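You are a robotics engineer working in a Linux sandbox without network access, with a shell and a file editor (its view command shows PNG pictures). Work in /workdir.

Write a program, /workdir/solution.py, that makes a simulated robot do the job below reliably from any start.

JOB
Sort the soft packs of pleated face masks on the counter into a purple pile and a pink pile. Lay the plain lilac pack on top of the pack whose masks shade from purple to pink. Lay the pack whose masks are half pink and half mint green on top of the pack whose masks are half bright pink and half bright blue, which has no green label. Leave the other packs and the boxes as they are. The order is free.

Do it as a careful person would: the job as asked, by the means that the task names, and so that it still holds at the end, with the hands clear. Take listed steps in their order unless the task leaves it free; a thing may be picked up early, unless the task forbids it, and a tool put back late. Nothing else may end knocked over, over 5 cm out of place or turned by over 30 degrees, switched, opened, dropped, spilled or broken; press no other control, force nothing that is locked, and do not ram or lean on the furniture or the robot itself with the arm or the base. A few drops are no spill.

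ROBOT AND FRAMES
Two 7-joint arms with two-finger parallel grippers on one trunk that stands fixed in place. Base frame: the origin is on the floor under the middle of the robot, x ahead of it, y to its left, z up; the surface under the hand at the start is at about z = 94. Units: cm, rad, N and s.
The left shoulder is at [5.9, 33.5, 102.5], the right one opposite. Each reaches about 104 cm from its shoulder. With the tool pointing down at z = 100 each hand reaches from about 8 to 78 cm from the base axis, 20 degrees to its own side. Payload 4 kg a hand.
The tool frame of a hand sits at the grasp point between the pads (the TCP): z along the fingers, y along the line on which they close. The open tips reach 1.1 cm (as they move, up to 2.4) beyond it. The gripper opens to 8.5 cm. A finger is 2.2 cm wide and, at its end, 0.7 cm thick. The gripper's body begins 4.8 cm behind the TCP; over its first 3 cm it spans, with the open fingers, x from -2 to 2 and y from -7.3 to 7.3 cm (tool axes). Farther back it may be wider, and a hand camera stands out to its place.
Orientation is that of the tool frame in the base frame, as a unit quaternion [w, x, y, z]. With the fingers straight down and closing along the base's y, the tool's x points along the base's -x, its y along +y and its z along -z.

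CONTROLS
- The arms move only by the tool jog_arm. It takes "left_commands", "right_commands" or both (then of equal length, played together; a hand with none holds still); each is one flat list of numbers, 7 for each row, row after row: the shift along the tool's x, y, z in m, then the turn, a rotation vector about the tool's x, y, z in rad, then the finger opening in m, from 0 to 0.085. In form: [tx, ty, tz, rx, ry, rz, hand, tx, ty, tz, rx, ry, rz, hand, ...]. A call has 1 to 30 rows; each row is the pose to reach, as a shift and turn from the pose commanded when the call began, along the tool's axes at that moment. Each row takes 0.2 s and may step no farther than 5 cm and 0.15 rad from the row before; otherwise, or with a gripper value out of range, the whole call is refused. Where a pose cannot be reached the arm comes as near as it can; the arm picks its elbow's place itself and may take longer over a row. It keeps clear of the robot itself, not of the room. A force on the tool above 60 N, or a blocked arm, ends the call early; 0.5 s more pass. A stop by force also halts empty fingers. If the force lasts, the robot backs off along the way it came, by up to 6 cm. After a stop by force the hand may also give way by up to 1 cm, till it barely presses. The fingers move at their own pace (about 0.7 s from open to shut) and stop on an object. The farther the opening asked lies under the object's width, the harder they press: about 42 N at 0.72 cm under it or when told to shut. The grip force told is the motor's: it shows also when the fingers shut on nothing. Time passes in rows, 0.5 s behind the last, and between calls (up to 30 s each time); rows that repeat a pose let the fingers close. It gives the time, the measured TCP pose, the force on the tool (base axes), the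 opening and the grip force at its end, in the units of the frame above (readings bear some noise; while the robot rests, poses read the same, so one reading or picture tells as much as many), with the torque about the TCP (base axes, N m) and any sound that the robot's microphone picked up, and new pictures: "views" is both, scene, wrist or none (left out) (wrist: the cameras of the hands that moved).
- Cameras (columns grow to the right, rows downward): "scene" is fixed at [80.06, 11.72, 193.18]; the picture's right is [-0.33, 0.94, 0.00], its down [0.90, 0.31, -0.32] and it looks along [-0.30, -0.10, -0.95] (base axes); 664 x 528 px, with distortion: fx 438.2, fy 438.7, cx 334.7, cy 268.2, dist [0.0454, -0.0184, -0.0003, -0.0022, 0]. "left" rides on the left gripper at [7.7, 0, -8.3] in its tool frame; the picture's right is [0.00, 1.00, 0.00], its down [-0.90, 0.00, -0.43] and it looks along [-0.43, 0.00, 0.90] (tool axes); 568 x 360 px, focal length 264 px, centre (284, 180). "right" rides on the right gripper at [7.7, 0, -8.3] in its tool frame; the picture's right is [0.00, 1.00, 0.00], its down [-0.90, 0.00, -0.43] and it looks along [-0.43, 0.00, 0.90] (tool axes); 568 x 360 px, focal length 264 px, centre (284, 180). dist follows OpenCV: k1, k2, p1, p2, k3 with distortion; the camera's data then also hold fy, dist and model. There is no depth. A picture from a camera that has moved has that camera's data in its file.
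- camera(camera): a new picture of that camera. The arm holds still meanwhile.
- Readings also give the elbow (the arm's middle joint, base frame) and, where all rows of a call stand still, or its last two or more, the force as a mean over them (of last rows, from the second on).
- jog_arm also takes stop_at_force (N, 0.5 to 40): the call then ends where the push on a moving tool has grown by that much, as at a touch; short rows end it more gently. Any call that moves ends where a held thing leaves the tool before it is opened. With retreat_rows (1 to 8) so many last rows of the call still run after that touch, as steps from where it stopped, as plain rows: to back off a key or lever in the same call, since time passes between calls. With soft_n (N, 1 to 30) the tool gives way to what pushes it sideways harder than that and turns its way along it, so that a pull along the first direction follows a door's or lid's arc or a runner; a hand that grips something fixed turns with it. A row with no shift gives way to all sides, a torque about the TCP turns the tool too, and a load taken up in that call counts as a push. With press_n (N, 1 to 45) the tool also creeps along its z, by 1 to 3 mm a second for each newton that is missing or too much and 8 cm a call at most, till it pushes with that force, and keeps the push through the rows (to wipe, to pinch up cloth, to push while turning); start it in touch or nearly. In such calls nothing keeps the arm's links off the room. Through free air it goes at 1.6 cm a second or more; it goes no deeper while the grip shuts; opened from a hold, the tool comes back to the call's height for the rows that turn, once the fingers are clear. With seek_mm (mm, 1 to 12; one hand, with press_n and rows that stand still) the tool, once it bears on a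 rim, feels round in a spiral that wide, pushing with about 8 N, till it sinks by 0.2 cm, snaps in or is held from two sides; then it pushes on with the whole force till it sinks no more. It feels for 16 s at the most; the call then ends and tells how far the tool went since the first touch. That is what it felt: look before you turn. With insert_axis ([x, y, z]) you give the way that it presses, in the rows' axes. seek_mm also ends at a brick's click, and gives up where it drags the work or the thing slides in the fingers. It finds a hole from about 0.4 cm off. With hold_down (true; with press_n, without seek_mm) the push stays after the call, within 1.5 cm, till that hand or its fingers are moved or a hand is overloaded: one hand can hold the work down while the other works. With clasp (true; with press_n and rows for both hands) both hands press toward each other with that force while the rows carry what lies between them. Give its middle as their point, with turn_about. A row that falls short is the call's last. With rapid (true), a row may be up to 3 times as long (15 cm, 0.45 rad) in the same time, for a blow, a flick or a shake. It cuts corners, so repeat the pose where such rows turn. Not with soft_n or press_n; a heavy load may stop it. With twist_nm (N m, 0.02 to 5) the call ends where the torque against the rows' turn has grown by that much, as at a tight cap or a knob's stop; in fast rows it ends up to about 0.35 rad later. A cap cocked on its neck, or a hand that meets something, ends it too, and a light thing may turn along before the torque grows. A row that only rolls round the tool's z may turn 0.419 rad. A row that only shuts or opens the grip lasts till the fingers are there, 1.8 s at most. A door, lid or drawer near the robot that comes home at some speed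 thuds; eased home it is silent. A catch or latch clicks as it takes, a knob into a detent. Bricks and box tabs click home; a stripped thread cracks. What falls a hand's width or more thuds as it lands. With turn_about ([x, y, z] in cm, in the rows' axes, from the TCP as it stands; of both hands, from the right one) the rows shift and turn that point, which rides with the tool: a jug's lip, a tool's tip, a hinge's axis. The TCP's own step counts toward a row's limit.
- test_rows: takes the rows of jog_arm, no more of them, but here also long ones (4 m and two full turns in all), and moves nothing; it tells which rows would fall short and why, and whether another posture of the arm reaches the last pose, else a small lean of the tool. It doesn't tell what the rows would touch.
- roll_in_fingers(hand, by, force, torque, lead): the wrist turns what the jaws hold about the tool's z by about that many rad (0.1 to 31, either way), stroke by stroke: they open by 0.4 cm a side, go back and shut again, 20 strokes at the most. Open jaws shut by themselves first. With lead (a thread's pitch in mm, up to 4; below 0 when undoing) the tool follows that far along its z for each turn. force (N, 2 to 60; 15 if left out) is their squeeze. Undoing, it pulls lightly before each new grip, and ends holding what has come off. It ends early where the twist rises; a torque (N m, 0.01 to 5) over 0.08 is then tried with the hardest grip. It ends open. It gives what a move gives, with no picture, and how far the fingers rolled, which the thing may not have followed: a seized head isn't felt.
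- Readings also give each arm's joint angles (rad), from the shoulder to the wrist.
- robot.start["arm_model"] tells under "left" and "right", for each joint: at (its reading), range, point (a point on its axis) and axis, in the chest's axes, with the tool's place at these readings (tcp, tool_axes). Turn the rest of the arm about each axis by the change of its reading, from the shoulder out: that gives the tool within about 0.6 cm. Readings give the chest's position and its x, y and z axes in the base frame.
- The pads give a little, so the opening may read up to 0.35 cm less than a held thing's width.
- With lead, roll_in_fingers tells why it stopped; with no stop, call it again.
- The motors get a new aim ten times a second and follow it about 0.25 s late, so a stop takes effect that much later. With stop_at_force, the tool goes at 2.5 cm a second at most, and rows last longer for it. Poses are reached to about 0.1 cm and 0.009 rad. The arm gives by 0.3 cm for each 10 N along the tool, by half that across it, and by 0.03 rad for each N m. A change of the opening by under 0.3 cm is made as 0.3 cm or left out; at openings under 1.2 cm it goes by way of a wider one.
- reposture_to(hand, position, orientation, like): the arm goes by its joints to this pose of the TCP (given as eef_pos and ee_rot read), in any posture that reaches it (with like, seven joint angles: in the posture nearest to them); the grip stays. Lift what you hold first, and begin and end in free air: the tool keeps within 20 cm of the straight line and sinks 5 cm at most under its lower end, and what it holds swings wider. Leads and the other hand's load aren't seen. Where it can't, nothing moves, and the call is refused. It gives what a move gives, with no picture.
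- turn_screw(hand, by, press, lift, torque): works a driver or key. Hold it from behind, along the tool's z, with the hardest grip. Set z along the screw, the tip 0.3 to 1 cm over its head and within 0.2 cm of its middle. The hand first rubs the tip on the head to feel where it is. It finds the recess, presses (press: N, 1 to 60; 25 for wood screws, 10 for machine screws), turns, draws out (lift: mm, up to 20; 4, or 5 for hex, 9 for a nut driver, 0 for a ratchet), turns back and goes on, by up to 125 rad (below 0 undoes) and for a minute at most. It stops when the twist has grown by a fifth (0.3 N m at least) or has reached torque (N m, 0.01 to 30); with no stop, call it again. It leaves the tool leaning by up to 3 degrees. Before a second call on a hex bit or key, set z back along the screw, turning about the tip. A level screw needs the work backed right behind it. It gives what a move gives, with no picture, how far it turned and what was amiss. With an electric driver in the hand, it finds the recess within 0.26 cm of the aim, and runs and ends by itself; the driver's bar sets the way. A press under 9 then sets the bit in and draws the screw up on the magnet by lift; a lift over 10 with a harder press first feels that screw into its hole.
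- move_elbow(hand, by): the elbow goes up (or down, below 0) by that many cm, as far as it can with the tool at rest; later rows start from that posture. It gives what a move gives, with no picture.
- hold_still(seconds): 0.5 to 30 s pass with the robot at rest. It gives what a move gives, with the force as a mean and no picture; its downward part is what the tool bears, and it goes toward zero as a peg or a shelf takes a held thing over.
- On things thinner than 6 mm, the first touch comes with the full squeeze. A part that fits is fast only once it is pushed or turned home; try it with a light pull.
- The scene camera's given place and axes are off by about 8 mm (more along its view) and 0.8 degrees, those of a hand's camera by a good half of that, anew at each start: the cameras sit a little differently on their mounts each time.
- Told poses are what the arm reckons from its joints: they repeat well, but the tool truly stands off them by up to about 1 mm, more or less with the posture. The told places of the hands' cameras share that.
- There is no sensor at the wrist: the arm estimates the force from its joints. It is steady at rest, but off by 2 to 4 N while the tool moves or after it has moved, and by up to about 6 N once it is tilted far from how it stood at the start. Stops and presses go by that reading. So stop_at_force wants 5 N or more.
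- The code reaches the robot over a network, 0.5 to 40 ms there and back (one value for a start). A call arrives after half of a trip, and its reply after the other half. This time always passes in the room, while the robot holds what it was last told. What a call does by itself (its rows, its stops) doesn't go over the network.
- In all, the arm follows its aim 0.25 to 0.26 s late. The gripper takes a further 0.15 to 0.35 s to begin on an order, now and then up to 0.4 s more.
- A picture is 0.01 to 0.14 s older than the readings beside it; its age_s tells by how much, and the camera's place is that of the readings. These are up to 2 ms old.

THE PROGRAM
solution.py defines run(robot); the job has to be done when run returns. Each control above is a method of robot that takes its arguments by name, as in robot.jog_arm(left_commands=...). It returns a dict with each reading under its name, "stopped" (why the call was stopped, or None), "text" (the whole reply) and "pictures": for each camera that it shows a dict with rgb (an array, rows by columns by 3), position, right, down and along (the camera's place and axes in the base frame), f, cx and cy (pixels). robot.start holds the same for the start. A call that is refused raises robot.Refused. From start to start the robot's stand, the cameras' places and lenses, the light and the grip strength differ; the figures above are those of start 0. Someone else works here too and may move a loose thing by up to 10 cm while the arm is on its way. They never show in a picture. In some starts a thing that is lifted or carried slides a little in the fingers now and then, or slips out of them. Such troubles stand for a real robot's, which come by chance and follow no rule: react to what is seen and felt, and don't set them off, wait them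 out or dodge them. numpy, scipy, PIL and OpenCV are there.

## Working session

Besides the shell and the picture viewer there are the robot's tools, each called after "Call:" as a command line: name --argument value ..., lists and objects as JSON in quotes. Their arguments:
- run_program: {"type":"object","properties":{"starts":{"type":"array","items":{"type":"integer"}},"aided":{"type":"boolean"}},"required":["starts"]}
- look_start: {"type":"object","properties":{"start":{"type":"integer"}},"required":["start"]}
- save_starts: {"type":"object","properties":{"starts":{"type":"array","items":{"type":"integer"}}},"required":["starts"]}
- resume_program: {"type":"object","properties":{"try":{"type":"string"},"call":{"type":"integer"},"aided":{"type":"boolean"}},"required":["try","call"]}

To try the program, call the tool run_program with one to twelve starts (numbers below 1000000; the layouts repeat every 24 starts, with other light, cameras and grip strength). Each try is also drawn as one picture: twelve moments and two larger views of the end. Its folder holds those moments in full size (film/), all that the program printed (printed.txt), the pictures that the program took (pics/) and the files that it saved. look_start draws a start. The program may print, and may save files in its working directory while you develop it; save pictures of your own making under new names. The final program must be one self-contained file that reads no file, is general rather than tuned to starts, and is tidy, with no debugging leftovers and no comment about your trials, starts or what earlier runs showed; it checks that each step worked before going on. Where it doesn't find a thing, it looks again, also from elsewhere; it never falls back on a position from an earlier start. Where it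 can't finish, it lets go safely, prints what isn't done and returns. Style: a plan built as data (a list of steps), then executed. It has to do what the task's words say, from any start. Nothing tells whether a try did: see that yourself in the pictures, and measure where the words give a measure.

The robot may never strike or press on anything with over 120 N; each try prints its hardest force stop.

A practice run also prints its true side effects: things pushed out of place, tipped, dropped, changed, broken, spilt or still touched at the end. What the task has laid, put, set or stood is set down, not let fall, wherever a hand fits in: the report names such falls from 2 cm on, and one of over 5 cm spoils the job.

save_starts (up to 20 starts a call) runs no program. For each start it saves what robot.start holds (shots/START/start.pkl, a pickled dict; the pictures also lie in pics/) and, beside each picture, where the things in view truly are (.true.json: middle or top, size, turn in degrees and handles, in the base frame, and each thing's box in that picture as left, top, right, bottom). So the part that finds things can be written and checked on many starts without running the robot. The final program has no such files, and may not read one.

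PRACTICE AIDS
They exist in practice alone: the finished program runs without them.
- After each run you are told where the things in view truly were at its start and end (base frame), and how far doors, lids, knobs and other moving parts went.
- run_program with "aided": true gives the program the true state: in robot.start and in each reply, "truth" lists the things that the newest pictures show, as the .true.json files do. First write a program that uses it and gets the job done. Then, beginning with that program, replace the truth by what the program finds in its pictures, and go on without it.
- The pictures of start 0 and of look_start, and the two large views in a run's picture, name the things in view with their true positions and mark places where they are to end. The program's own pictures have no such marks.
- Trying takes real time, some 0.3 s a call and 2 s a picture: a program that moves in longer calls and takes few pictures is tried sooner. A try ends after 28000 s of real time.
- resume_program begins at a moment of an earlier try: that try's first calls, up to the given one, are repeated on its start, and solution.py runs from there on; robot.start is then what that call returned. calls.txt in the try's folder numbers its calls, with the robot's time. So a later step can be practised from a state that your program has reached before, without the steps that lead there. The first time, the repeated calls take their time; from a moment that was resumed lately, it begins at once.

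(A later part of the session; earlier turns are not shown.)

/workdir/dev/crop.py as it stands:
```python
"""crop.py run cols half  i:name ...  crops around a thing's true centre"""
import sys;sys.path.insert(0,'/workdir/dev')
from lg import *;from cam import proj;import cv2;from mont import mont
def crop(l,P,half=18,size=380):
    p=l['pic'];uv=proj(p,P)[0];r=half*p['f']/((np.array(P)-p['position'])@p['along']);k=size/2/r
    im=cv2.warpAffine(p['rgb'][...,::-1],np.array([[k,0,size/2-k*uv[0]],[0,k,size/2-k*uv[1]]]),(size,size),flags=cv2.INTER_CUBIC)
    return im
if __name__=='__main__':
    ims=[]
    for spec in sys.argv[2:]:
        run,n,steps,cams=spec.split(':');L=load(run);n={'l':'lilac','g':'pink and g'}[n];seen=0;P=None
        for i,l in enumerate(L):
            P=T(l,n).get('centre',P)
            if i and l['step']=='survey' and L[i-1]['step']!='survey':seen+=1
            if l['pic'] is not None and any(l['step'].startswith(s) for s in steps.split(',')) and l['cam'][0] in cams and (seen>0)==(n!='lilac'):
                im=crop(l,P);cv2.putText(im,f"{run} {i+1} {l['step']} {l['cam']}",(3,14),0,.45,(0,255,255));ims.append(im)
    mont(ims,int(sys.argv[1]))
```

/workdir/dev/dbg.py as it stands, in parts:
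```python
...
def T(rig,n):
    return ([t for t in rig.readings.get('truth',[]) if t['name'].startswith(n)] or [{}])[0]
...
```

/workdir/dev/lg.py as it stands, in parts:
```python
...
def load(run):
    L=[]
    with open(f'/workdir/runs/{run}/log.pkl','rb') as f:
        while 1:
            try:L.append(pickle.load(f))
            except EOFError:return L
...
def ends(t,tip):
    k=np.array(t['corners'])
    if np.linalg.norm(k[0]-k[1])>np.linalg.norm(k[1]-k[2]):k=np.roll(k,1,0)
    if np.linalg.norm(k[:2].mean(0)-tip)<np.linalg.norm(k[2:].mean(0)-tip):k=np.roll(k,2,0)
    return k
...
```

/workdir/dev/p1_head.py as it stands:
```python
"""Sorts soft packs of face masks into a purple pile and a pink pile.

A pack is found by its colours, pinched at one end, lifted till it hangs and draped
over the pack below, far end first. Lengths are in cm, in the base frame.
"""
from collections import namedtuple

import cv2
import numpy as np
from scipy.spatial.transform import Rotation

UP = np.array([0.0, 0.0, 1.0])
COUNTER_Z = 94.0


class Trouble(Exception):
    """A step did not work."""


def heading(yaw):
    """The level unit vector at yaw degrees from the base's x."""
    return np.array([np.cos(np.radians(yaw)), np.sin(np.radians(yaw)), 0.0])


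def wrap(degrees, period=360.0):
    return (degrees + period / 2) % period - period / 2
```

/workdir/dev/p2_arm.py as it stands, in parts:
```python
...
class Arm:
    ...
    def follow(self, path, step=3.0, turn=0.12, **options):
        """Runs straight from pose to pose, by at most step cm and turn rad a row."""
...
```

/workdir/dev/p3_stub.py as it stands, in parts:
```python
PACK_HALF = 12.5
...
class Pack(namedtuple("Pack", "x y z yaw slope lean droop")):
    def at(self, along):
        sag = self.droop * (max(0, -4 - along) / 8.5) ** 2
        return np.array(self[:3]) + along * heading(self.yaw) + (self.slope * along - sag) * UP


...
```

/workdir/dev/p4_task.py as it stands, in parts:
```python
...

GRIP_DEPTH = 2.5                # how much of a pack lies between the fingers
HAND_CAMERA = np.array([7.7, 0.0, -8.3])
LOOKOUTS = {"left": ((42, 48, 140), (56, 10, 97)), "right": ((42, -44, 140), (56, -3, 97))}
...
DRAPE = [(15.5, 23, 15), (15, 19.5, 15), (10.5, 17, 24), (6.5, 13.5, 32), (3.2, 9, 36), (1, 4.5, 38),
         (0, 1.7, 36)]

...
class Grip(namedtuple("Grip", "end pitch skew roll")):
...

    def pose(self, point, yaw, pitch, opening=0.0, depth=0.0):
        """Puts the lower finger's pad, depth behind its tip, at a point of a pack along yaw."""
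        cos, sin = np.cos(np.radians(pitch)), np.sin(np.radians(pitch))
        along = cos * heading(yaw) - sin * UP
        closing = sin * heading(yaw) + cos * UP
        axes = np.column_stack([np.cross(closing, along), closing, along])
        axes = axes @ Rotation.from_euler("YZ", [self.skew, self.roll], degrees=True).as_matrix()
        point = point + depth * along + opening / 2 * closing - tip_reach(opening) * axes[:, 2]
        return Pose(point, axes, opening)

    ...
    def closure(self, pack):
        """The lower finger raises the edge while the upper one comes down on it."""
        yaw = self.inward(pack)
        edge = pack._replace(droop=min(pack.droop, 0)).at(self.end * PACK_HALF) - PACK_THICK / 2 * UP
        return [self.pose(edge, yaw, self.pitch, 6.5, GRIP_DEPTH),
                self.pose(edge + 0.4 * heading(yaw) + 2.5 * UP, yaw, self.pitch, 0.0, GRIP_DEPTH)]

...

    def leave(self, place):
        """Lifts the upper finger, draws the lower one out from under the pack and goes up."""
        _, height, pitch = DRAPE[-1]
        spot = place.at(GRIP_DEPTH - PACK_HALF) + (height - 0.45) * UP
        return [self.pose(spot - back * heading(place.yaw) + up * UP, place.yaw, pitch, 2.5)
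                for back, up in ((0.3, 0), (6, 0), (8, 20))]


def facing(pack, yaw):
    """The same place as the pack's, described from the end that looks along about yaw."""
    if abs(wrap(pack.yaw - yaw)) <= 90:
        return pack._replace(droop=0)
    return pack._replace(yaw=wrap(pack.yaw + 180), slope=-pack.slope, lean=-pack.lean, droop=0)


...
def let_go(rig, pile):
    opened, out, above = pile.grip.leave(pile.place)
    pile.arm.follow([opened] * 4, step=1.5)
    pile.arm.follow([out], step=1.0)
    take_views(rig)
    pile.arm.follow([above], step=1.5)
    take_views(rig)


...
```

```bash
cd /workdir && python3 dev/lg.py 022_start14 left | head -30; python3 dev/lg.py 022_start14 right | tail -22; python3 dev/crop.py 4 022_start14:l:carry,drape,let_go,insp:s 022_start14:g:drape,let_go:s 022_start12:g:drape,let_go:s
```

```text
1 survey 1 [ 32.6  18.8 116.4] 8.52 c [  1.8  12.4 -15.1]
2 survey 6 [ 43.4  44.1 127.5] 8.52 c [ 26.   -7.8 -26.2]
3 survey 8 [ 43.4  44.1 127.5] 8.52 c [ 26.   -7.8 -26.2]
8 choose 21 [ 33.1  17.2 118.7] 8.52 c [ 11.6  -2.7 -17.4]
12 reach 23 [ 33.   17.  101.7] 6.48 c [11.7 -2.6 -0.4]
16 reach 24 [ 37.1  17.2 101.7] 6.48 c [ 7.7 -1.9 -0.4]
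17 pinch 28 [ 34.9  16.9 102.4] 0.24 c [ 9.5 -2.  -1. ] flap [21.9 -4.4 -1.6] foot [-1.1  6.1  1.4] [-3.5 -5.4  1. ] 104.0
18 lift 33 [ 53.4  17.1 127. ] 0.24 c [ 2.9 -1.6 -9.3] flap [  5.2  -3.3 -21.4] foot [-1.3  6.3  0.6] [-4.  -4.7  1.5] 128.7
22 carry 37 [ 78.6 -15.  119.7] 0.2 c [ 3.2 -1.5 -9.1] flap [  5.6  -2.9 -21.2] foot [-0.5  6.3  0.7] [-4.2 -4.5  1.2] 121.2
26 drape 38 [ 78.5 -14.4 116.3] 0.2 c [ 3.4 -2.3 -9. ] flap [  6.5  -4.7 -20.8] foot [0.4 6.2 0.6] [-4.4 -4.4  1.5] 118.1
27 drape 40 [ 76.8 -10.2 113.7] 0.2 c [ 4.4 -3.6 -8.6] flap [ 10.   -7.8 -18.8] foot [1.2 5.8 0.8] [-4.7 -4.2  1.7] 115.7
28 drape 42 [ 75.1  -6.6 110.2] 0.2 c [ 5.5 -4.1 -7.7] flap [ 13.4  -9.7 -15.2] foot [1.2 5.9 1.1] [-4.6 -4.3  1.9] 112.3
29 drape 43 [ 74.   -3.5 105.8] 0.15 c [ 6.3 -5.1 -6. ] flap [ 15.3 -11.8 -10.7] foot [1.4 5.8 1. ] [-4.6 -4.2  2.2] 108.2
30 drape 44 [ 73.2  -1.5 101.1] 0.2 c [ 7.8 -5.8 -3.3] flap [ 17.7 -12.6  -5.9] foot [1.7 5.5 1.6] [-4.5 -4.3  2.3] 103.6
31 drape 46 [72.6 -0.5 98.5] 0.2 c [ 8.3 -6.  -1.5] flap [ 18.5 -12.9  -3.3] foot [1.5 5.4 2.1] [-4.6 -4.2  2.1] 100.8
35 let_go 47 [72.9 -1.1 98.9] 2.48 c [ 8.2 -6.2 -2. ] flap [ 18.4 -13.3  -3.6] foot [1.5 5.7 1.1] [-5.5 -4.5  0. ] 100.3
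36 let_go 49 [70.7  4.1 99. ] 2.48 c [13.7 -7.4 -2.5] flap [ 24.  -14.5  -3.7] foot [ 6.7  4.6 -0.8] [-0.3 -5.3 -2.5] 98.7
40 let_go 52 [ 69.9   6.  119. ] 2.48 c [ 15.7  -8.  -22.5] flap [ 26.  -15.  -23.7] foot [  8.8   4.1 -20.8] [  1.8  -5.8 -22.6] 98.7
44 inspec 54 [ 69.9   6.1 119. ] 8.52 c [ 15.7  -8.  -22.5] flap [ 26.  -15.1 -23.7] foot [  8.8   4.  -20.8] [  1.8  -5.8 -22.6] 98.7
45 inspec 62 [ 43.5  44.  127.5] 8.52 c [ 62.1   8.  -31. ] flap [ 73.8   3.9 -32.2] foot [ 52.3  17.9 -29.3] [ 48.1   6.5 -31.1] 98.7
72 drape 91 [ 43.5  44.1 127.5] 8.52 c [ 62.    7.9 -31. ] flap [ 73.8   3.9 -32.2] foot [ 52.2  17.7 -29.3] [ 48.    6.4 -31.2] 98.7
1 survey 1 [ 42.5 -17.7 110.3] 8.52 c [ 5.4  4.9 -9.8]
3 survey 8 [ 42.4 -17.7 114.6] 8.52 c [  6.6   2.9 -14.1]
4 survey 12 [ 43.4 -39.6 127.6] 8.52 c [ 27.6   7.6 -27.1]
8 choose 21 [ 43.5 -39.6 127.6] 8.52 c [ 27.6   7.6 -27.1]
52 choose 70 [ 33.1 -11.  118.3] 8.52 c [ 12.   -0.  -17.8]
56 reach 72 [ 33.1 -11.1 101.3] 6.53 c [12.   0.1 -0.8]
60 reach 74 [ 37.2 -11.  101.3] 6.56 c [ 7.9 -0.  -0.8]
61 pinch 77 [ 35.  -10.9 102. ] 0.15 c [ 9.8 -0.2 -1.8] flap [22.1 -0.2 -3.4] foot [-2.   6.   1.3] [-2.2 -6.3  0.8] 103.5
62 lift 82 [ 53.7 -11.1 125.8] 0.15 c [ 5.6  0.6 -8.2] flap [  9.9   1.5 -19.6] foot [-2.2  5.7  1.3] [-2.2 -5.9  0.2] 127.4
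66 carry 87 [ 88.5  17.5 121.7] 0.15 c [ 5.3  1.1 -8.2] flap [  9.9   2.1 -19.5] foot [-3.4  5.6  0.6] [-1.5 -6.1  0.2] 122.6
70 drape 88 [ 88.   17.5 117.4] 0.15 c [ 4.9  0.8 -8.4] flap [  8.3   1.3 -19.1] foot [-3.5  5.4  0.6] [-1.8 -6.1  0.2] 118.4
71 drape 90 [ 83.7  16.6 114.8] 0.15 c [ 6.7  0.8 -7.5] flap [ 12.8   1.4 -15.9] foot [-3.4  5.5  0.5] [-1.7 -6.2  0.5] 116.0
72 drape 91 [ 79.6  15.9 110.6] 0.15 c [ 6.6  0.5 -7.3] flap [ 16.6   1.6 -13. ] foot [-2.8  5.7  1.3] [-2.  -6.1  0.8] 112.2
73 drape 93 [ 76.5  15.1 105.7] 0.15 c [ 8.6  0.8 -5.1] flap [20.2  2.2 -8.1] foot [-2.6  5.7  1.2] [-1.9 -6.1  0.6] 107.3
74 drape 94 [ 74.3  14.8 100.4] 0.15 c [ 9.6  1.1 -2.3] flap [21.8  2.6 -2.9] foot [-2.6  5.7  1.2] [-1.6 -6.   0.6] 102.1
75 drape 96 [73.3 14.6 97.3] 0.15 c [10.2  1.2 -0.2] flap [22.5  2.9  0.3] foot [-2.7  5.7  1. ] [-1.4 -6.1  0.9] 98.9
79 let_go 97 [73.8 14.7 97.5] 2.48 c [ 9.9  1.3 -0.4] flap [22.2  3.  -0.1] foot [-3.3  5.8 -0. ] [-1.7 -6.4  0.2] 98.2
80 let_go 99 [68.3 13.5 97.6] 2.48 c [11.4  1.9 -1. ] flap [23.7  4.1 -0.3] foot [-1.9  5.7 -1.2] [ 0.  -6.3 -0.3] 98.0
84 let_go 102 [ 66.3  13.4 117.6] 2.48 c [ 13.4   1.6 -21.1] flap [ 25.6   3.8 -20.3] foot [ -0.2   5.5 -22.6] [  1.8  -6.4 -20.3] 98.0
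89 inspec 109 [ 43.4 -39.6 127.6] 8.52 c [ 65.6 -15.4 -31.1] flap [ 73.6 -24.9 -30.3] foot [ 62.2  -1.7 -32.6] [ 52.9  -9.3 -30.3] 98.0
```

View /workdir/dev/v.png

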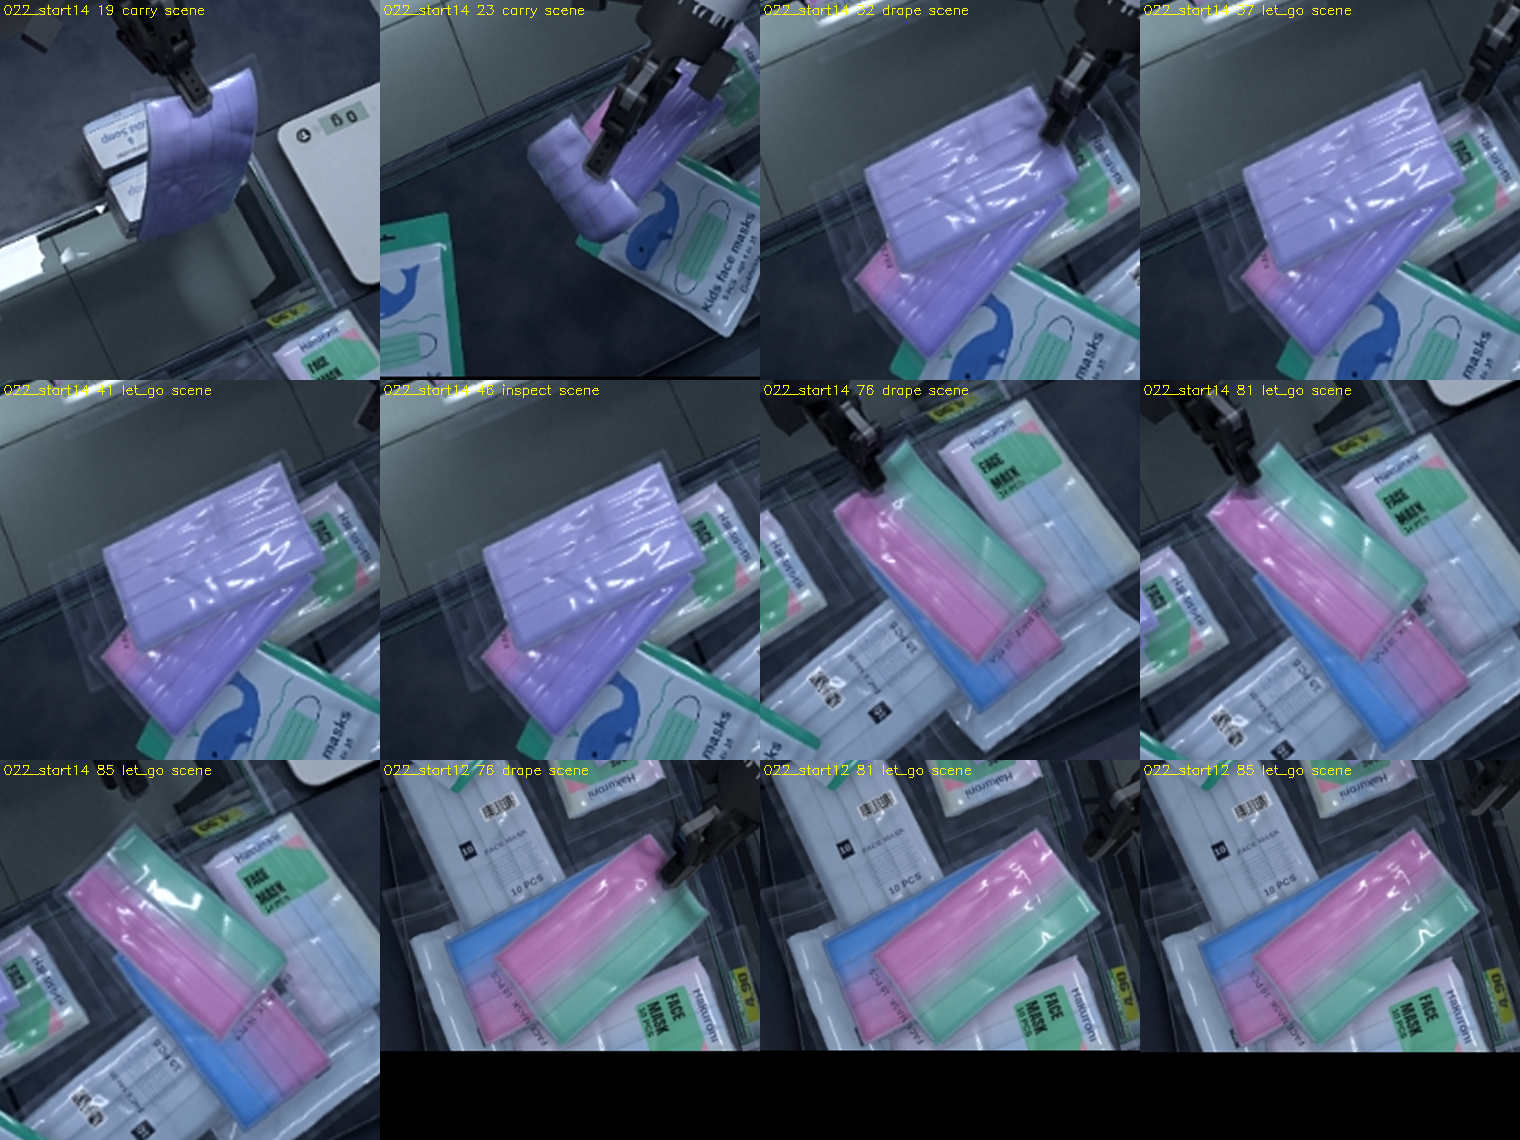

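```bash
cd /workdir && python3 - <<'E'
s=open('dev/p4_task.py').read()
a=s.index('    def leave');b=s.index('def facing')
s=s[:a]+'''    def leave(self, place):
        """Opens, tilts the lower finger till the pack slides off it, draws back and goes up."""
        spot = place.at(GRIP_DEPTH - PACK_HALF)
        return [self.pose(spot + forward * heading(place.yaw) + up * UP, place.yaw, pitch, opening)
                for forward, up, pitch, opening in LEAVE]


'''+s[b:]
s=s.replace("(0, 1.7, 36)]","(0, 1.7, 38)]\nLEAVE = [(-0.3, 1.4, 38, 3), (-1.5, 1.4, 58, 5), (-5.5, 1.4, 58, 5), (-8, 18, 45, 5)]").replace('GRIP_DEPTH = 2.5 ','GRIP_DEPTH = 3.1 ')
s=s.replace("opened, out, above = pile","opened, tilted, out, above = pile").replace("    pile.arm.follow([out], step=1.0)","    pile.arm.follow([tilted], step=1.0, turn=0.07)\n    pile.arm.follow([out], step=1.0)")
open('dev/p4_task.py','w').write(s)
E
cat > dev/sm.py <<'E'
"""summary of depth, pivot and drag"""
import sys;sys.path.insert(0,'/workdir/dev')
from lg import *
for run in sys.argv[1:]:
    L=load(run)
    for h,n in(('left','lilac'),('right','pink and g')):
        o=[run,h[0]];last=None;S={}
        for i,l in enumerate(L):
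            p=np.array(l[h+'_eef_pos'])
            if l['control']=='camera' or (last is not None and np.abs(last-p).max()<.1):continue
            last=p;A=Rotation.from_quat(np.roll(l[h+'_ee_rot'],-1)).as_matrix();tip=p+2.4*A[:,2];t=T(l,n)
            if 'corners' not in t:continue
            k=ends(t,tip);f=k[2:].mean(0);e=k[2]-k[3]
            S.setdefault(l['step'],[]).append(((tip-f)@A[:,2],np.degrees(np.arctan((e@A[:,2])/(e@A[:,0]))),np.array(t['centre']),l[h+'_opening']))
        for s in('pinch','lift','carry','drape'):
            if s in S:o+=[s[0],'%.1f %3.0f'%S[s][-1][:2]]
        if 'let_go' in S:o+=['op',S['drape'][-1][3],'drag',np.array([np.linalg.norm((x[2]-S['drape'][-1][2])[:2]) for x in S['let_go']])]
        print(*o)
E
cat dev/p1_head.py dev/p2_arm.py dev/p3_stub.py dev/p4_task.py dev/dbg.py > solution.py; python3 dev/fake.py 0 1 2 3 | cut -c1-40; python3 dev/sm.py $(cd runs; ls -d 022* 019* 011*)
```

```text
left (-1, 35, 20, 180) RESULT lilac [-37
right (-1, 35, 10, 0) RESULT pink and gr
0 cpu 6.4 t 65.20000000000002
left (-1, 50, 0, 180) RESULT lilac [-37.
right (-1, 35, 0, 0) RESULT pink and gre
1 cpu 7.5 t 65.00000000000001
left (-1, 35, 10, 180) RESULT lilac [-37
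right (-1, 35, 0, 0) RESULT pink and gre
2 cpu 7.6 t 65.00000000000001
left (-1, 40, 10, 180) RESULT lilac [-37
right (-1, 40, 0, 0) RESULT pink and gre
3 cpu 6.8 t 65.40000000000002
011_start10 l p -29.7  82 l -24.5  84 c 12.2  71 d 2.2  65 op 0.16 drag [4.5 0.3 1.7 2. ]
011_start10 r
011_start7 l p 3.6 -10 l 3.7  -9 c 3.7  -8 d 3.5  -7 op 0.36 drag [1.3 1.3]
011_start7 r p 3.8   0 l 4.0   2 c 3.9   1 d 3.8   1 op 0.22 drag [0.8 0.8]
011_start8 l p 3.4 -20 l 3.7 -19 c 3.7 -19 d 3.6 -17 op 0.28 drag [5.2 8.3]
011_start8 r p 3.9  10 l 4.1  10 c 4.1  11 d 4.0   9 op 0.2 drag [ 5.4 14.9]
011_start9 l p 3.9   0 l 4.2  -1 c 4.3  -1 d 4.2   2 op 0.16 drag [5.3 7.9]
011_start9 r p 3.8  -0 l 3.9   1 c 3.7   2 d 3.6  -1 op 0.12 drag [5.5 7. ]
019_start10 l p 3.6  -9 l 3.8  -9 c 3.8  -9 d 3.6  -8 op 0.32 drag [5.7 7.8]
019_start10 r p 3.8  10 l 3.9   9 c 3.9   9 d 3.7  10
019_start11 l p 3.6 -10 l 3.8 -10 c 3.9 -10 d 3.6  -8 op 0.29 drag [1.2 1.2 1.6]
019_start11 r p 3.8  -0 l 4.0  -0 c 4.0  -0 d 3.8   1 op 0.35 drag [6.  8.5]
019_start8 l p 3.6 -19 l 3.7 -16 c 4.0 -11 d 3.8 -11 op 0.24 drag [5.5 8.2 8.5]
019_start8 r p 3.8  10 l 4.0  10 c 3.9   9 d 3.7   9 op 0.28 drag [3. 3.]
019_start9 l p 3.5   1 l 3.8   1 c 3.7   1 d 3.5   4 op 0.16 drag [0.1 0.1 0.3]
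019_start9 r p 3.6   0 l 3.7   1 c 3.8   1 d 3.7   1 op 0.12 drag [0.5 0.5]
022_start12 l p 2.5 -18 l 2.7 -26 c 2.8 -21 d 2.6 -20 op 0.17 drag [0.8 0.7 0.7]
022_start12 r p 2.5  10 l 3.0  -1 c 3.1  -1 d 2.7   4 op 0.17 drag [0.2 0.1 0.6]
022_start13 l p 2.9   2 l 2.6   0 c 2.3   7 d 2.1   5 op 0.17 drag [0.6 0.6 0.6]
022_start13 r p 2.4  -0 l 2.4   7 c 2.1  14 d 2.4   8 op 0.17 drag [0.7 0.7 0.7]
022_start14 l p 2.6  -8 l 2.8 -15 c 2.5 -19 d 2.5 -27 op 0.2 drag [0.7 0.7 0.7]
022_start14 r p 2.4  -1 l 2.3  -2 c 2.5  -9 d 2.2  -6 op 0.15 drag [0.3 3.9 3.9]
022_start15 l p 2.7 -10 l 3.2 -18 c 3.2 -17 d 3.1 -14 op 0.2 drag [0.6 0.5 0.5]
022_start15 r p 2.5   1 l 2.8   1 c 2.4  -3 d 2.2  -0 op 0.12 drag [0.6 0.5 0.4]
```

Call:
run_program --starts '[12,14,16,17,18,19]' --aided true

```text
start 12: the program ran to its end; ended at 113 s after 94 calls; force stops 0; side effects: none; picture: runs/023_start12/film.png
truly, at the start (base frame, cm): lilac mask pack middle [40.0, 22.0, 101.3], turned -90.0 degrees; purple and pink mask pack middle [71.6, -4.8, 96.2], turned 23.0 degrees; pink and green mask pack middle [40.1, -6.0, 100.5], turned -90.0 degrees; pink and blue mask pack middle [78.2, 21.3, 96.0], turned 101.0 degrees; pink sweets box middle [38.5, -6.0, 96.7], turned 0.0 degrees; berry chew bar middle [38.0, -6.0, 95.2], turned -1.0 degrees; berry chew bar middle [40.5, -6.0, 95.2], turned 0.0 degrees; berry chew bar middle [43.0, -6.0, 95.2], turned 1.0 degrees; soap box middle [38.5, 22.0, 99.1], turned -90.0 degrees; soap box middle [45.5, 22.0, 99.1], turned -90.0 degrees; soap box middle [38.5, 22.0, 95.7], turned -90.0 degrees; soap box middle [45.5, 22.0, 95.7], turned -90.0 degrees; kitchen scale tare button middle [45.9, 42.5, 95.9], slid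 to -0.0 (shut 0.0, open 0.2); green-label mask pack middle [72.0, 2.9, 95.5], turned 6.0 degrees; kitchen scale middle [54.5, 48.0, 94.9], turned -90.0 degrees
truly, at the end (base frame, cm): lilac mask pack middle [68.8, -5.2, 96.7]; purple and pink mask pack middle [71.3, -4.9, 96.1], turned 24.0 degrees; pink and green mask pack middle [78.0, 19.0, 97.1]; pink and blue mask pack middle [77.9, 21.7, 96.0], turned 101.0 degrees; kitchen scale tare button middle [45.9, 42.5, 95.9], slid to -0.0 (shut 0.0, open 0.2); kitchen scale middle [54.5, 48.0, 94.9], turned -90.0 degrees; soap box middle [45.5, 22.0, 99.1], turned -90.0 degrees; soap box middle [38.5, 22.0, 99.1], turned -90.0 degrees; soap box middle [45.5, 22.0, 95.7], turned -90.0 degrees; soap box middle [38.5, 22.0, 95.7], turned -90.0 degrees
truly, parts that move: kitchen scale tare button slides from 0 (shut) to 2 (open) mm: -0 at the start, -0 to -0 on the way, -0 at the end
left (-1, 40, 20, 180) RESULT lilac [ -0.7  -2.5   0.6 -11.4]
right (-1, 35, 10, 0) RESULT pink and green [-0.6 -2.5  1.1 -6.2]

start 14: the program ran to its end; ended at 112 s after 94 calls; force stops 0; side effects: none; picture: runs/023_start14/film.png
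truly, at the start (base frame, cm): lilac mask pack middle [45.0, 17.0, 101.3], turned -90.0 degrees; purple and pink mask pack middle [76.6, -9.8, 96.2], turned 23.0 degrees; pink and green mask pack middle [45.1, -11.0, 100.5], turned -90.0 degrees; pink and blue mask pack middle [83.2, 16.3, 96.0], turned 101.0 degrees; pink sweets box middle [43.5, -11.0, 96.7], turned 0.0 degrees; berry chew bar middle [45.5, -11.0, 95.2], turned 0.0 degrees; berry chew bar middle [48.0, -11.0, 95.2], turned 1.0 degrees; soap box middle [43.5, 17.0, 95.7], turned -90.0 degrees; soap box middle [50.5, 17.0, 99.1], turned -90.0 degrees; soap box middle [50.5, 17.0, 95.7], turned -90.0 degrees; kitchen scale tare button middle [50.9, 37.5, 95.9], slid to -0.0 (shut 0.0, open 0.2); green-label mask pack middle [77.0, -2.1, 95.5], turned 6.0 degrees; kitchen scale middle [59.5, 43.0, 94.9], turned -90.0 degrees
truly, at the end (base frame, cm): lilac mask pack middle [76.6, -10.1, 97.3]; purple and pink mask pack middle [76.4, -9.9, 96.1], turned 24.0 degrees; pink and green mask pack middle [83.0, 16.5, 97.0]; pink and blue mask pack middle [83.0, 16.6, 95.9], turned 100.0 degrees; kitchen scale tare button middle [50.9, 37.5, 95.9], slid to -0.0 (shut 0.0, open 0.2); kitchen scale middle [59.5, 43.0, 94.9], turned -90.0 degrees; soap box middle [43.5, 17.0, 99.1], turned -90.0 degrees; soap box middle [50.5, 17.0, 99.1], turned -90.0 degrees; soap box middle [43.5, 17.0, 95.7], turned -90.0 degrees; soap box middle [50.5, 17.0, 95.7], turned -90.0 degrees; pink sweets box middle [43.5, -11.0, 96.7], turned 0.0 degrees
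truly, parts that move: kitchen scale tare button slides from 0 (shut) to 2 (open) mm: -0 at the start, -0 to -0 on the way, -0 at the end
left (-1, 35, 10, 180) RESULT lilac [0.3 0.1 1.1 3.3]
right (-1, 35, 0, 0) RESULT pink and green [-0.2  0.1  1.   0.2]

start 16: the program ran to its end; ended at 116 s after 94 calls; force stops 0; side effects: none; picture: runs/023_start16/film.png
truly, at the start (base frame, cm): lilac mask pack middle [40.0, 22.0, 101.3], turned -90.0 degrees; purple and pink mask pack middle [71.6, -4.8, 96.2], turned 23.0 degrees; pink and green mask pack middle [40.1, -6.0, 100.5], turned -90.0 degrees; pink and blue mask pack middle [78.2, 21.3, 96.0], turned 101.0 degrees; pink sweets box middle [38.5, -6.0, 96.7], turned 0.0 degrees; berry chew bar middle [43.0, -6.0, 95.2], turned 1.0 degrees; berry chew bar middle [40.5, -6.0, 95.2], turned 0.0 degrees; soap box middle [45.5, 22.0, 99.1], turned -90.0 degrees; soap box middle [45.5, 22.0, 95.7], turned -90.0 degrees; green-label mask pack middle [72.0, 2.9, 95.5], turned 6.0 degrees; kitchen scale tare button middle [45.9, 42.5, 95.9], slid to -0.0 (shut 0.0, open 0.2); kids mask pack middle [83.2, -6.2, 96.4], turned 128.0 degrees
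truly, at the end (base frame, cm): lilac mask pack middle [70.7, -7.4, 96.9]; purple and pink mask pack middle [71.4, -4.9, 96.1], turned 24.0 degrees; pink and green mask pack middle [75.9, 20.2, 96.8]; pink and blue mask pack middle [77.8, 21.7, 96.0], turned 101.0 degrees; kitchen scale tare button middle [45.9, 42.5, 95.9], slid to -0.0 (shut 0.0, open 0.2); kitchen scale middle [54.5, 48.0, 94.9], turned -90.0 degrees; soap box middle [45.5, 22.0, 99.1], turned -90.0 degrees; soap box middle [38.5, 22.0, 99.1], turned -90.0 degrees; soap box middle [45.5, 22.0, 95.7], turned -90.0 degrees; soap box middle [38.5, 22.0, 95.7], turned -90.0 degrees
truly, parts that move: kitchen scale tare button slides from 0 (shut) to 2 (open) mm: -0 at the start, -0 to -0 on the way, -0 at the end
left (-1, 35, 20, 180) RESULT lilac [ 1.9 -1.6  0.8 -5.4]
right (-1, 35, 10, 0) RESULT pink and green [-2.4 -0.9  0.9 -4.2]

start 17: the program ran to its end; ended at 105 s after 94 calls; force stops 0; side effects: none; picture: runs/023_start17/film.png
truly, at the start (base frame, cm): lilac mask pack middle [35.0, 17.0, 101.3], turned -90.0 degrees; purple and pink mask pack middle [66.6, -9.8, 96.2], turned 23.0 degrees; pink and green mask pack middle [35.1, -11.0, 100.5], turned -90.0 degrees; pink and blue mask pack middle [73.2, 16.3, 96.0], turned 101.0 degrees; soap box middle [33.5, 17.0, 99.1], turned -90.0 degrees; pink sweets box middle [33.5, -11.0, 96.7], turned 0.0 degrees; soap box middle [40.5, 17.0, 99.1], turned -90.0 degrees; berry chew bar middle [35.5, -11.0, 95.2], turned 0.0 degrees; berry chew bar middle [38.0, -11.0, 95.2], turned 1.0 degrees; soap box middle [33.5, 17.0, 95.7], turned -90.0 degrees; soap box middle [40.5, 17.0, 95.7], turned -90.0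 degrees; kitchen scale tare button middle [40.9, 37.5, 95.9], slid to -0.0 (shut 0.0, open 0.2); kitchen scale middle [49.5, 43.0, 94.9], turned -90.0 degrees; green-label mask pack middle [67.0, -2.1, 95.5], turned 6.0 degrees
truly, at the end (base frame, cm): lilac mask pack middle [66.5, -11.1, 97.3]; purple and pink mask pack middle [66.3, -9.9, 96.1], turned 24.0 degrees; pink and green mask pack middle [73.0, 18.7, 96.8]; pink and blue mask pack middle [73.0, 16.7, 95.9], turned 101.0 degrees; kitchen scale tare button middle [40.9, 37.5, 95.9], slid to -0.0 (shut 0.0, open 0.2); kitchen scale middle [49.5, 43.0, 94.9], turned -90.0 degrees; soap box middle [40.5, 17.0, 99.1], turned -90.0 degrees; soap box middle [33.5, 17.0, 99.1], turned -90.0 degrees; soap box middle [40.5, 17.0, 95.7], turned -90.0 degrees
truly, parts that move: kitchen scale tare button slides from 0 (shut) to 2 (open) mm: -0 at the start, -0 to -0 on the way, -0 at the end
left (-1, 50, 0, 180) RESULT lilac [ 1.1 -0.5  1.1 -1.7]
right (-1, 35, 0, 0) RESULT pink and green [ 0.3  2.2  0.8 11.7]

start 18: the program ran to its end; ended at 116 s after 94 calls; force stops 0; side effects: none; picture: runs/023_start18/film.png
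truly, at the start (base frame, cm): lilac mask pack middle [45.0, 17.0, 101.3], turned -90.0 degrees; purple and pink mask pack middle [76.6, -9.8, 96.2], turned 23.0 degrees; pink and green mask pack middle [45.1, -11.0, 100.5], turned -90.0 degrees; pink and blue mask pack middle [83.2, 16.3, 96.0], turned 101.0 degrees; soap box middle [43.5, 17.0, 99.1], turned -90.0 degrees; soap box middle [50.5, 17.0, 99.1], turned -90.0 degrees; pink sweets box middle [43.5, -11.0, 96.7], turned 0.0 degrees; soap box middle [43.5, 17.0, 95.7], turned -90.0 degrees; berry chew bar middle [45.5, -11.0, 95.2], turned 0.0 degrees; berry chew bar middle [48.0, -11.0, 95.2], turned 1.0 degrees; soap box middle [50.5, 17.0, 95.7], turned -90.0 degrees; kitchen scale tare button middle [50.9, 37.5, 95.9], slid to -0.0 (shut 0.0, open 0.2); kitchen scale middle [59.5, 43.0, 94.9], turned -90.0 degrees; green-label mask pack middle [77.0, -2.1, 95.5], turned 6.0 degrees; green-label mask pack middle [79.4, 27.8, 95.2], turned 95.0 degrees
truly, at the end (base frame, cm): lilac mask pack middle [74.8, -11.2, 96.9]; purple and pink mask pack middle [76.4, -9.9, 96.1], turned 24.0 degrees; pink and green mask pack middle [84.2, 15.8, 97.1]; pink and blue mask pack middle [83.0, 16.6, 95.9], turned 101.0 degrees; kitchen scale tare button middle [50.9, 37.5, 95.9], slid to -0.0 (shut 0.0, open 0.2); kitchen scale middle [59.5, 43.0, 94.9], turned -90.0 degrees; soap box middle [43.5, 17.0, 99.1], turned -90.0 degrees; soap box middle [50.5, 17.0, 99.1], turned -90.0 degrees; soap box middle [43.5, 17.0, 95.7], turned -90.0 degrees; soap box middle [50.5, 17.0, 95.7], turned -90.0 degrees; pink sweets box middle [43.5, -11.0, 96.7], turned 0.0 degrees
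truly, parts that move: kitchen scale tare button slides from 0 (shut) to 2 (open) mm: -0 at the start, -0 to -0 on the way, -0 at the end
left (-1, 35, 10, 180) RESULT lilac [  0.6  -2.    0.7 -13.2]
right (-1, 35, 0, 0) RESULT pink and green [ 0.8 -0.8  1.1 -2.3]

start 19: the program ran to its end; ended at 109 s after 94 calls; force stops 0; side effects: none; picture: runs/023_start19/film.png
truly, at the start (base frame, cm): lilac mask pack middle [40.0, 17.0, 101.3], turned -90.0 degrees; purple and pink mask pack middle [71.6, -9.8, 96.2], turned 23.0 degrees; pink and green mask pack middle [40.1, -11.0, 100.5], turned -90.0 degrees; pink and blue mask pack middle [78.2, 16.3, 96.0], turned 101.0 degrees; soap box middle [45.5, 17.0, 99.1], turned -90.0 degrees; soap box middle [38.5, 17.0, 99.1], turned -90.0 degrees; soap box middle [45.5, 17.0, 95.7], turned -90.0 degrees; soap box middle [38.5, 17.0, 95.7], turned -90.0 degrees; pink sweets box middle [38.5, -11.0, 96.7], turned 0.0 degrees; berry chew bar middle [43.0, -11.0, 95.2], turned 1.0 degrees; kitchen scale tare button middle [45.9, 37.5, 95.9], slid to -0.0 (shut 0.0, open 0.2); kitchen scale middle [54.5, 43.0, 94.9], turned -90.0 degrees; green-label mask pack middle [74.4, 27.8, 95.2], turned 95.0 degrees; green-label mask pack middle [72.0, -2.1, 95.5], turned 6.0 degrees
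truly, at the end (base frame, cm): lilac mask pack middle [71.0, -10.7, 97.2]; purple and pink mask pack middle [71.3, -9.9, 96.1], turned 24.0 degrees; pink and green mask pack middle [77.5, 17.2, 96.9]; pink and blue mask pack middle [78.0, 16.6, 95.9], turned 100.0 degrees; kitchen scale tare button middle [45.9, 37.5, 95.9], slid to -0.0 (shut 0.0, open 0.2); kitchen scale middle [54.5, 43.0, 94.9], turned -90.0 degrees; soap box middle [45.5, 17.0, 99.1], turned -90.0 degrees; soap box middle [38.5, 17.0, 99.1], turned -90.0 degrees; soap box middle [45.5, 17.0, 95.7], turned -90.0 degrees; soap box middle [38.5, 17.0, 95.7], turned -90.0 degrees; pink sweets box middle [38.5, -11.0, 96.7], turned 0.0 degrees
truly, parts that move: kitchen scale tare button slides from 0 (shut) to 2 (open) mm: -0 at the start, -0 to -0 on the way, -0 at the end
left (-1, 40, 10, 180) RESULT lilac [ 0.6 -0.7  1.  -3.6]
right (-1, 40, 0, 0) RESULT pink and green [-0.5  0.8  0.9  4.3]
```

```bash
cd /workdir; python3 dev/sm.py $(cd runs; ls -d 023* 010*)
```

```text
010_start3 l p 3.8 -10 l 4.0  -9 c 4.0 -10 d 3.8  -9 op 0.28 drag [4.1 7.2]
010_start3 r p 3.7   1 l 3.9  -2 c 4.0  -1 d 3.9  -1 op 0.19 drag [4.3 5.2]
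010_start4 l p 3.6 -21 l 3.5 -25 c 3.5 -25 d 3.4 -21 op 0.17 drag [0.1 0.2]
010_start4 r p 3.9   9 l 3.9   7 c 3.7   6 d 3.9   8 op 0.12 drag [2.1 2.1]
010_start5 l p 3.9 -10 l 4.1  -9 c 4.2  -7 d 4.2  -6 op 0.19 drag [4.  7.3]
010_start5 r p 3.6  -0 l 3.8  -0 c 3.6  -2 d 3.5  -3 op 0.11 drag [5.  7.2]
010_start6 l p 3.7  -9 l 3.8  -8 c 3.9  -5 d 4.0  -3 op 0.17 drag [5.1 7.9]
010_start6 r p 3.9   1 l 3.9   0 c 3.9   1 d 3.9  -3 op 0.17 drag [4.5 8.2]
023_start12 l p 3.1 -19 l 3.2 -22 c 3.1 -25 d 2.8 -23 op 0.17 drag [0.9 1.1 1.5 1.5]
023_start12 r p 3.1  12 l 3.4  15 c 3.1  10 d 3.2  20 op 0.17 drag [0.7 0.7 0.5 0.5]
023_start14 l p 3.2 -11 l 3.6  -7 c 3.7  -6 d 3.5  -4 op 0.2 drag [0.5 0.6 0.8 0.8]
023_start14 r p 3.1  -1 l 3.4  -2 c 3.4  -6 d 3.5   1 op 0.15 drag [0.7 0.7 0.5 0.4]
023_start16 l p 3.0 -20 l 3.1 -19 c 3.1 -17 d 2.5 -21 op 0.15 drag [1.2 1.6 1.6 1.6]
023_start16 r p 3.1  11 l 3.2  15 c 3.2  15 d 3.1  15 op 0.15 drag [0.3 0.2 2.  2. ]
023_start17 l p 3.2   0 l 3.0  -2 c 2.6  -1 d 2.4  -1 op 0.15 drag [0.4 0.5 0.5 0.5]
023_start17 r p 3.1   1 l 3.7   2 c 3.7  -0 d 3.1  -6 op 0.12 drag [0.9 0.9 0.8 0.7]
023_start18 l p 3.2  -8 l 3.4 -12 c 3.1 -10 d 2.9 -16 op 0.15 drag [0.9 1.1 0.7 0.7]
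023_start18 r p 3.1   1 l 3.0   5 c 2.9   7 d 2.5   6 op 0.15 drag [0.8 0.9 0.5 0.5]
023_start19 l p 3.0 -10 l 3.2 -12 c 3.2 -12 d 2.9  -9 op 0.32 drag [0.8 0.8 0.6 0.6]
023_start19 r p 3.2   2 l 3.5   3 c 3.4   3 d 3.0  -0 op 0.12 drag [0.2 0.2 0.5 0.5]
```

```bash
cd /workdir && grep -n "0\.[3-9])" dev/e[1-4].py dev/x*.py | head; python3 - <<'E'
s=open('dev/p4_task.py').read()
s=s.replace("def pose(self, point, yaw, pitch, opening=0.0, depth=0.0)","def pose(self, point, yaw, pitch, opening=PINCH, depth=0.0)").replace("yaw, self.pitch, 0.0, GRIP_DEPTH)]","yaw, self.pitch, PINCH, GRIP_DEPTH)]").replace("HAND_CAMERA =","PINCH = 0.4\nHAND_CAMERA =")
open('dev/p4_task.py','w').write(s)
s=open('dev/sm.py').read()
s=s.replace("l[h+'_opening']))","(l[h+'_opening'],l[h+'_grasp_force'])))")
open('dev/sm.py','w').write(s)
E
cat dev/p1_head.py dev/p2_arm.py dev/p3_stub.py dev/p4_task.py dev/dbg.py > solution.py;python3 dev/sm.py $(cd runs; ls -d 023*)
```

```text
023_start12 l p 3.1 -19 l 3.2 -22 c 3.1 -25 d 2.8 -23 op (0.17, 17.0) drag [0.9 1.1 1.5 1.5]
023_start12 r p 3.1  12 l 3.4  15 c 3.1  10 d 3.2  20 op (0.17, 17.4) drag [0.7 0.7 0.5 0.5]
023_start14 l p 3.2 -11 l 3.6  -7 c 3.7  -6 d 3.5  -4 op (0.2, 4.4) drag [0.5 0.6 0.8 0.8]
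023_start14 r p 3.1  -1 l 3.4  -2 c 3.4  -6 d 3.5   1 op (0.15, 23.1) drag [0.7 0.7 0.5 0.4]
023_start16 l p 3.0 -20 l 3.1 -19 c 3.1 -17 d 2.5 -21 op (0.15, 15.9) drag [1.2 1.6 1.6 1.6]
023_start16 r p 3.1  11 l 3.2  15 c 3.2  15 d 3.1  15 op (0.15, 16.5) drag [0.3 0.2 2.  2. ]
023_start17 l p 3.2   0 l 3.0  -2 c 2.6  -1 d 2.4  -1 op (0.15, 28.9) drag [0.4 0.5 0.5 0.5]
023_start17 r p 3.1   1 l 3.7   2 c 3.7  -0 d 3.1  -6 op (0.12, 29.2) drag [0.9 0.9 0.8 0.7]
023_start18 l p 3.2  -8 l 3.4 -12 c 3.1 -10 d 2.9 -16 op (0.15, 16.4) drag [0.9 1.1 0.7 0.7]
023_start18 r p 3.1   1 l 3.0   5 c 2.9   7 d 2.5   6 op (0.15, 16.1) drag [0.8 0.9 0.5 0.5]
023_start19 l p 3.0 -10 l 3.2 -12 c 3.2 -12 d 2.9  -9 op (0.32, 0.6) drag [0.8 0.8 0.6 0.6]
023_start19 r p 3.2   2 l 3.5   3 c 3.4   3 d 3.0  -0 op (0.12, 28.8) drag [0.2 0.2 0.5 0.5]
```

Call:
run_program --starts '[12,17,18]' --aided true

```text
start 12: the program ran to its end; ended at 114 s after 94 calls; force stops 0; side effects: none; picture: runs/024_start12/film.png
truly, at the start (base frame, cm): lilac mask pack middle [40.0, 22.0, 101.3], turned -90.0 degrees; purple and pink mask pack middle [71.6, -4.8, 96.2], turned 23.0 degrees; pink and green mask pack middle [40.1, -6.0, 100.5], turned -90.0 degrees; pink and blue mask pack middle [78.2, 21.3, 96.0], turned 101.0 degrees; pink sweets box middle [38.5, -6.0, 96.7], turned 0.0 degrees; berry chew bar middle [38.0, -6.0, 95.2], turned -1.0 degrees; berry chew bar middle [40.5, -6.0, 95.2], turned 0.0 degrees; berry chew bar middle [43.0, -6.0, 95.2], turned 1.0 degrees; soap box middle [38.5, 22.0, 99.1], turned -90.0 degrees; soap box middle [45.5, 22.0, 99.1], turned -90.0 degrees; soap box middle [38.5, 22.0, 95.7], turned -90.0 degrees; soap box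 middle [45.5, 22.0, 95.7], turned -90.0 degrees; kitchen scale tare button middle [45.9, 42.5, 95.9], slid to -0.0 (shut 0.0, open 0.2); green-label mask pack middle [72.0, 2.9, 95.5], turned 6.0 degrees; kitchen scale middle [54.5, 48.0, 94.9], turned -90.0 degrees
truly, at the end (base frame, cm): lilac mask pack middle [71.1, -5.5, 97.2]; purple and pink mask pack middle [71.3, -4.9, 96.1], turned 24.0 degrees; pink and green mask pack middle [78.1, 22.6, 96.9]; pink and blue mask pack middle [78.0, 21.6, 95.9], turned 100.0 degrees; kitchen scale tare button middle [45.9, 42.5, 95.9], slid to -0.0 (shut 0.0, open 0.2); kitchen scale middle [54.5, 48.0, 94.9], turned -90.0 degrees; soap box middle [45.5, 22.0, 99.1], turned -90.0 degrees; soap box middle [38.5, 22.0, 99.1], turned -90.0 degrees; soap box middle [45.5, 22.0, 95.7], turned -90.0 degrees; soap box middle [38.5, 22.0, 95.7], turned -90.0 degrees
truly, parts that move: kitchen scale tare button slides from 0 (shut) to 2 (open) mm: -0 at the start, -0 to -0 on the way, -0 at the end
left (-1, 35, 20, 180) RESULT lilac [ 0.5 -0.5  1.1 -2. ]
right (-1, 35, 10, 0) RESULT pink and green [0.1 1.1 0.9 4.6]

start 17: the program ran to its end; ended at 106 s after 94 calls; force stops 0; side effects: none; picture: runs/024_start17/film.png
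truly, at the start (base frame, cm): lilac mask pack middle [35.0, 17.0, 101.3], turned -90.0 degrees; purple and pink mask pack middle [66.6, -9.8, 96.2], turned 23.0 degrees; pink and green mask pack middle [35.1, -11.0, 100.5], turned -90.0 degrees; pink and blue mask pack middle [73.2, 16.3, 96.0], turned 101.0 degrees; soap box middle [33.5, 17.0, 99.1], turned -90.0 degrees; pink sweets box middle [33.5, -11.0, 96.7], turned 0.0 degrees; soap box middle [40.5, 17.0, 99.1], turned -90.0 degrees; berry chew bar middle [35.5, -11.0, 95.2], turned 0.0 degrees; berry chew bar middle [38.0, -11.0, 95.2], turned 1.0 degrees; soap box middle [33.5, 17.0, 95.7], turned -90.0 degrees; soap box middle [40.5, 17.0, 95.7], turned -90.0 degrees; kitchen scale tare button middle [40.9, 37.5, 95.9], slid to -0.0 (shut 0.0, open 0.2); kitchen scale middle [49.5, 43.0, 94.9], turned -90.0 degrees; green-label mask pack middle [67.0, -2.1, 95.5], turned 6.0 degrees
truly, at the end (base frame, cm): lilac mask pack middle [66.8, -9.5, 97.4]; purple and pink mask pack middle [66.3, -9.9, 96.1], turned 24.0 degrees; pink and green mask pack middle [69.8, 17.3, 96.5]; pink and blue mask pack middle [73.0, 16.6, 95.9], turned 101.0 degrees; kitchen scale tare button middle [40.9, 37.5, 95.9], slid to -0.0 (shut 0.0, open 0.2); kitchen scale middle [49.5, 43.0, 94.9], turned -90.0 degrees; soap box middle [40.5, 17.0, 99.1], turned -90.0 degrees; soap box middle [33.5, 17.0, 99.1], turned -90.0 degrees; soap box middle [40.5, 17.0, 95.7], turned -90.0 degrees
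truly, parts that move: kitchen scale tare button slides from 0 (shut) to 2 (open) mm: -0 at the start, -0 to -0 on the way, -0 at the end
left (-1, 50, 0, 180) RESULT lilac [-0.2  0.5  1.3  2.2]
right (-1, 35, 0, 0) RESULT pink and green [-3.2  1.5  0.5  7. ]

start 18: the program ran to its end; ended at 115 s after 94 calls; force stops 0; side effects: none; picture: runs/024_start18/film.png
truly, at the start (base frame, cm): lilac mask pack middle [45.0, 17.0, 101.3], turned -90.0 degrees; purple and pink mask pack middle [76.6, -9.8, 96.2], turned 23.0 degrees; pink and green mask pack middle [45.1, -11.0, 100.5], turned -90.0 degrees; pink and blue mask pack middle [83.2, 16.3, 96.0], turned 101.0 degrees; soap box middle [43.5, 17.0, 99.1], turned -90.0 degrees; soap box middle [50.5, 17.0, 99.1], turned -90.0 degrees; pink sweets box middle [43.5, -11.0, 96.7], turned 0.0 degrees; soap box middle [43.5, 17.0, 95.7], turned -90.0 degrees; berry chew bar middle [45.5, -11.0, 95.2], turned 0.0 degrees; berry chew bar middle [48.0, -11.0, 95.2], turned 1.0 degrees; soap box middle [50.5, 17.0, 95.7], turned -90.0 degrees; kitchen scale tare button middle [50.9, 37.5, 95.9], slid to -0.0 (shut 0.0, open 0.2); kitchen scale middle [59.5, 43.0, 94.9], turned -90.0 degrees; green-label mask pack middle [77.0, -2.1, 95.5], turned 6.0 degrees; green-label mask pack middle [79.4, 27.8, 95.2], turned 95.0 degrees
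truly, at the end (base frame, cm): lilac mask pack middle [76.3, -10.3, 97.3]; purple and pink mask pack middle [76.3, -9.9, 96.1], turned 24.0 degrees; pink and green mask pack middle [82.8, 17.1, 96.9]; pink and blue mask pack middle [83.0, 16.6, 95.9], turned 100.0 degrees; kitchen scale tare button middle [50.9, 37.5, 95.9], slid to -0.0 (shut 0.0, open 0.2); kitchen scale middle [59.5, 43.0, 94.9], turned -90.0 degrees; soap box middle [43.5, 17.0, 99.1], turned -90.0 degrees; soap box middle [50.5, 17.0, 99.1], turned -90.0 degrees; soap box middle [43.5, 17.0, 95.7], turned -90.0 degrees; soap box middle [50.5, 17.0, 95.7], turned -90.0 degrees; pink sweets box middle [43.5, -11.0, 96.7], turned 0.0 degrees
truly, parts that move: kitchen scale tare button slides from 0 (shut) to 2 (open) mm: -0 at the start, -0 to -0 on the way, -0 at the end
left (-1, 35, 10, 180) RESULT lilac [ 0.3 -0.2  1.1 -1.2]
right (-1, 35, 0, 0) RESULT pink and green [-0.2  0.7  0.9  5.6]
```

```bash
cd /workdir; python3 dev/sm.py $(cd runs; ls -d 024*)
```

```text
024_start12 l p 2.9 -20 l 3.2 -19 c 3.2 -19 d 2.9 -18 op (0.24, 1.8) drag [0.6 0.7 0.5 0.5]
024_start12 r p 3.2  10 l 3.1   8 c 3.2   8 d 3.2   6 op (0.17, 17.8) drag [0.6 0.7 0.4 0.4]
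024_start17 l p 3.2   1 l 3.7   2 c 3.8   6 d 3.6   6 op (0.2, 7.7) drag [0.6 0.6 0.4 0.4]
024_start17 r p 3.2  -0 l 3.1  -1 c 3.1  -2 d 3.2  -3 op (0.2, 2.7) drag [0.4 0.4 2.6 3.1]
024_start18 l p 3.1 -11 l 3.3 -12 c 3.3 -13 d 3.3  -7 op (0.2, 2.9) drag [0.6 0.6 0.6 0.6]
024_start18 r p 3.1  -0 l 3.1  -2 c 3.1  -1 d 3.0  -2 op (0.2, 2.0) drag [0.6 0.7 0.3 0.3]
```

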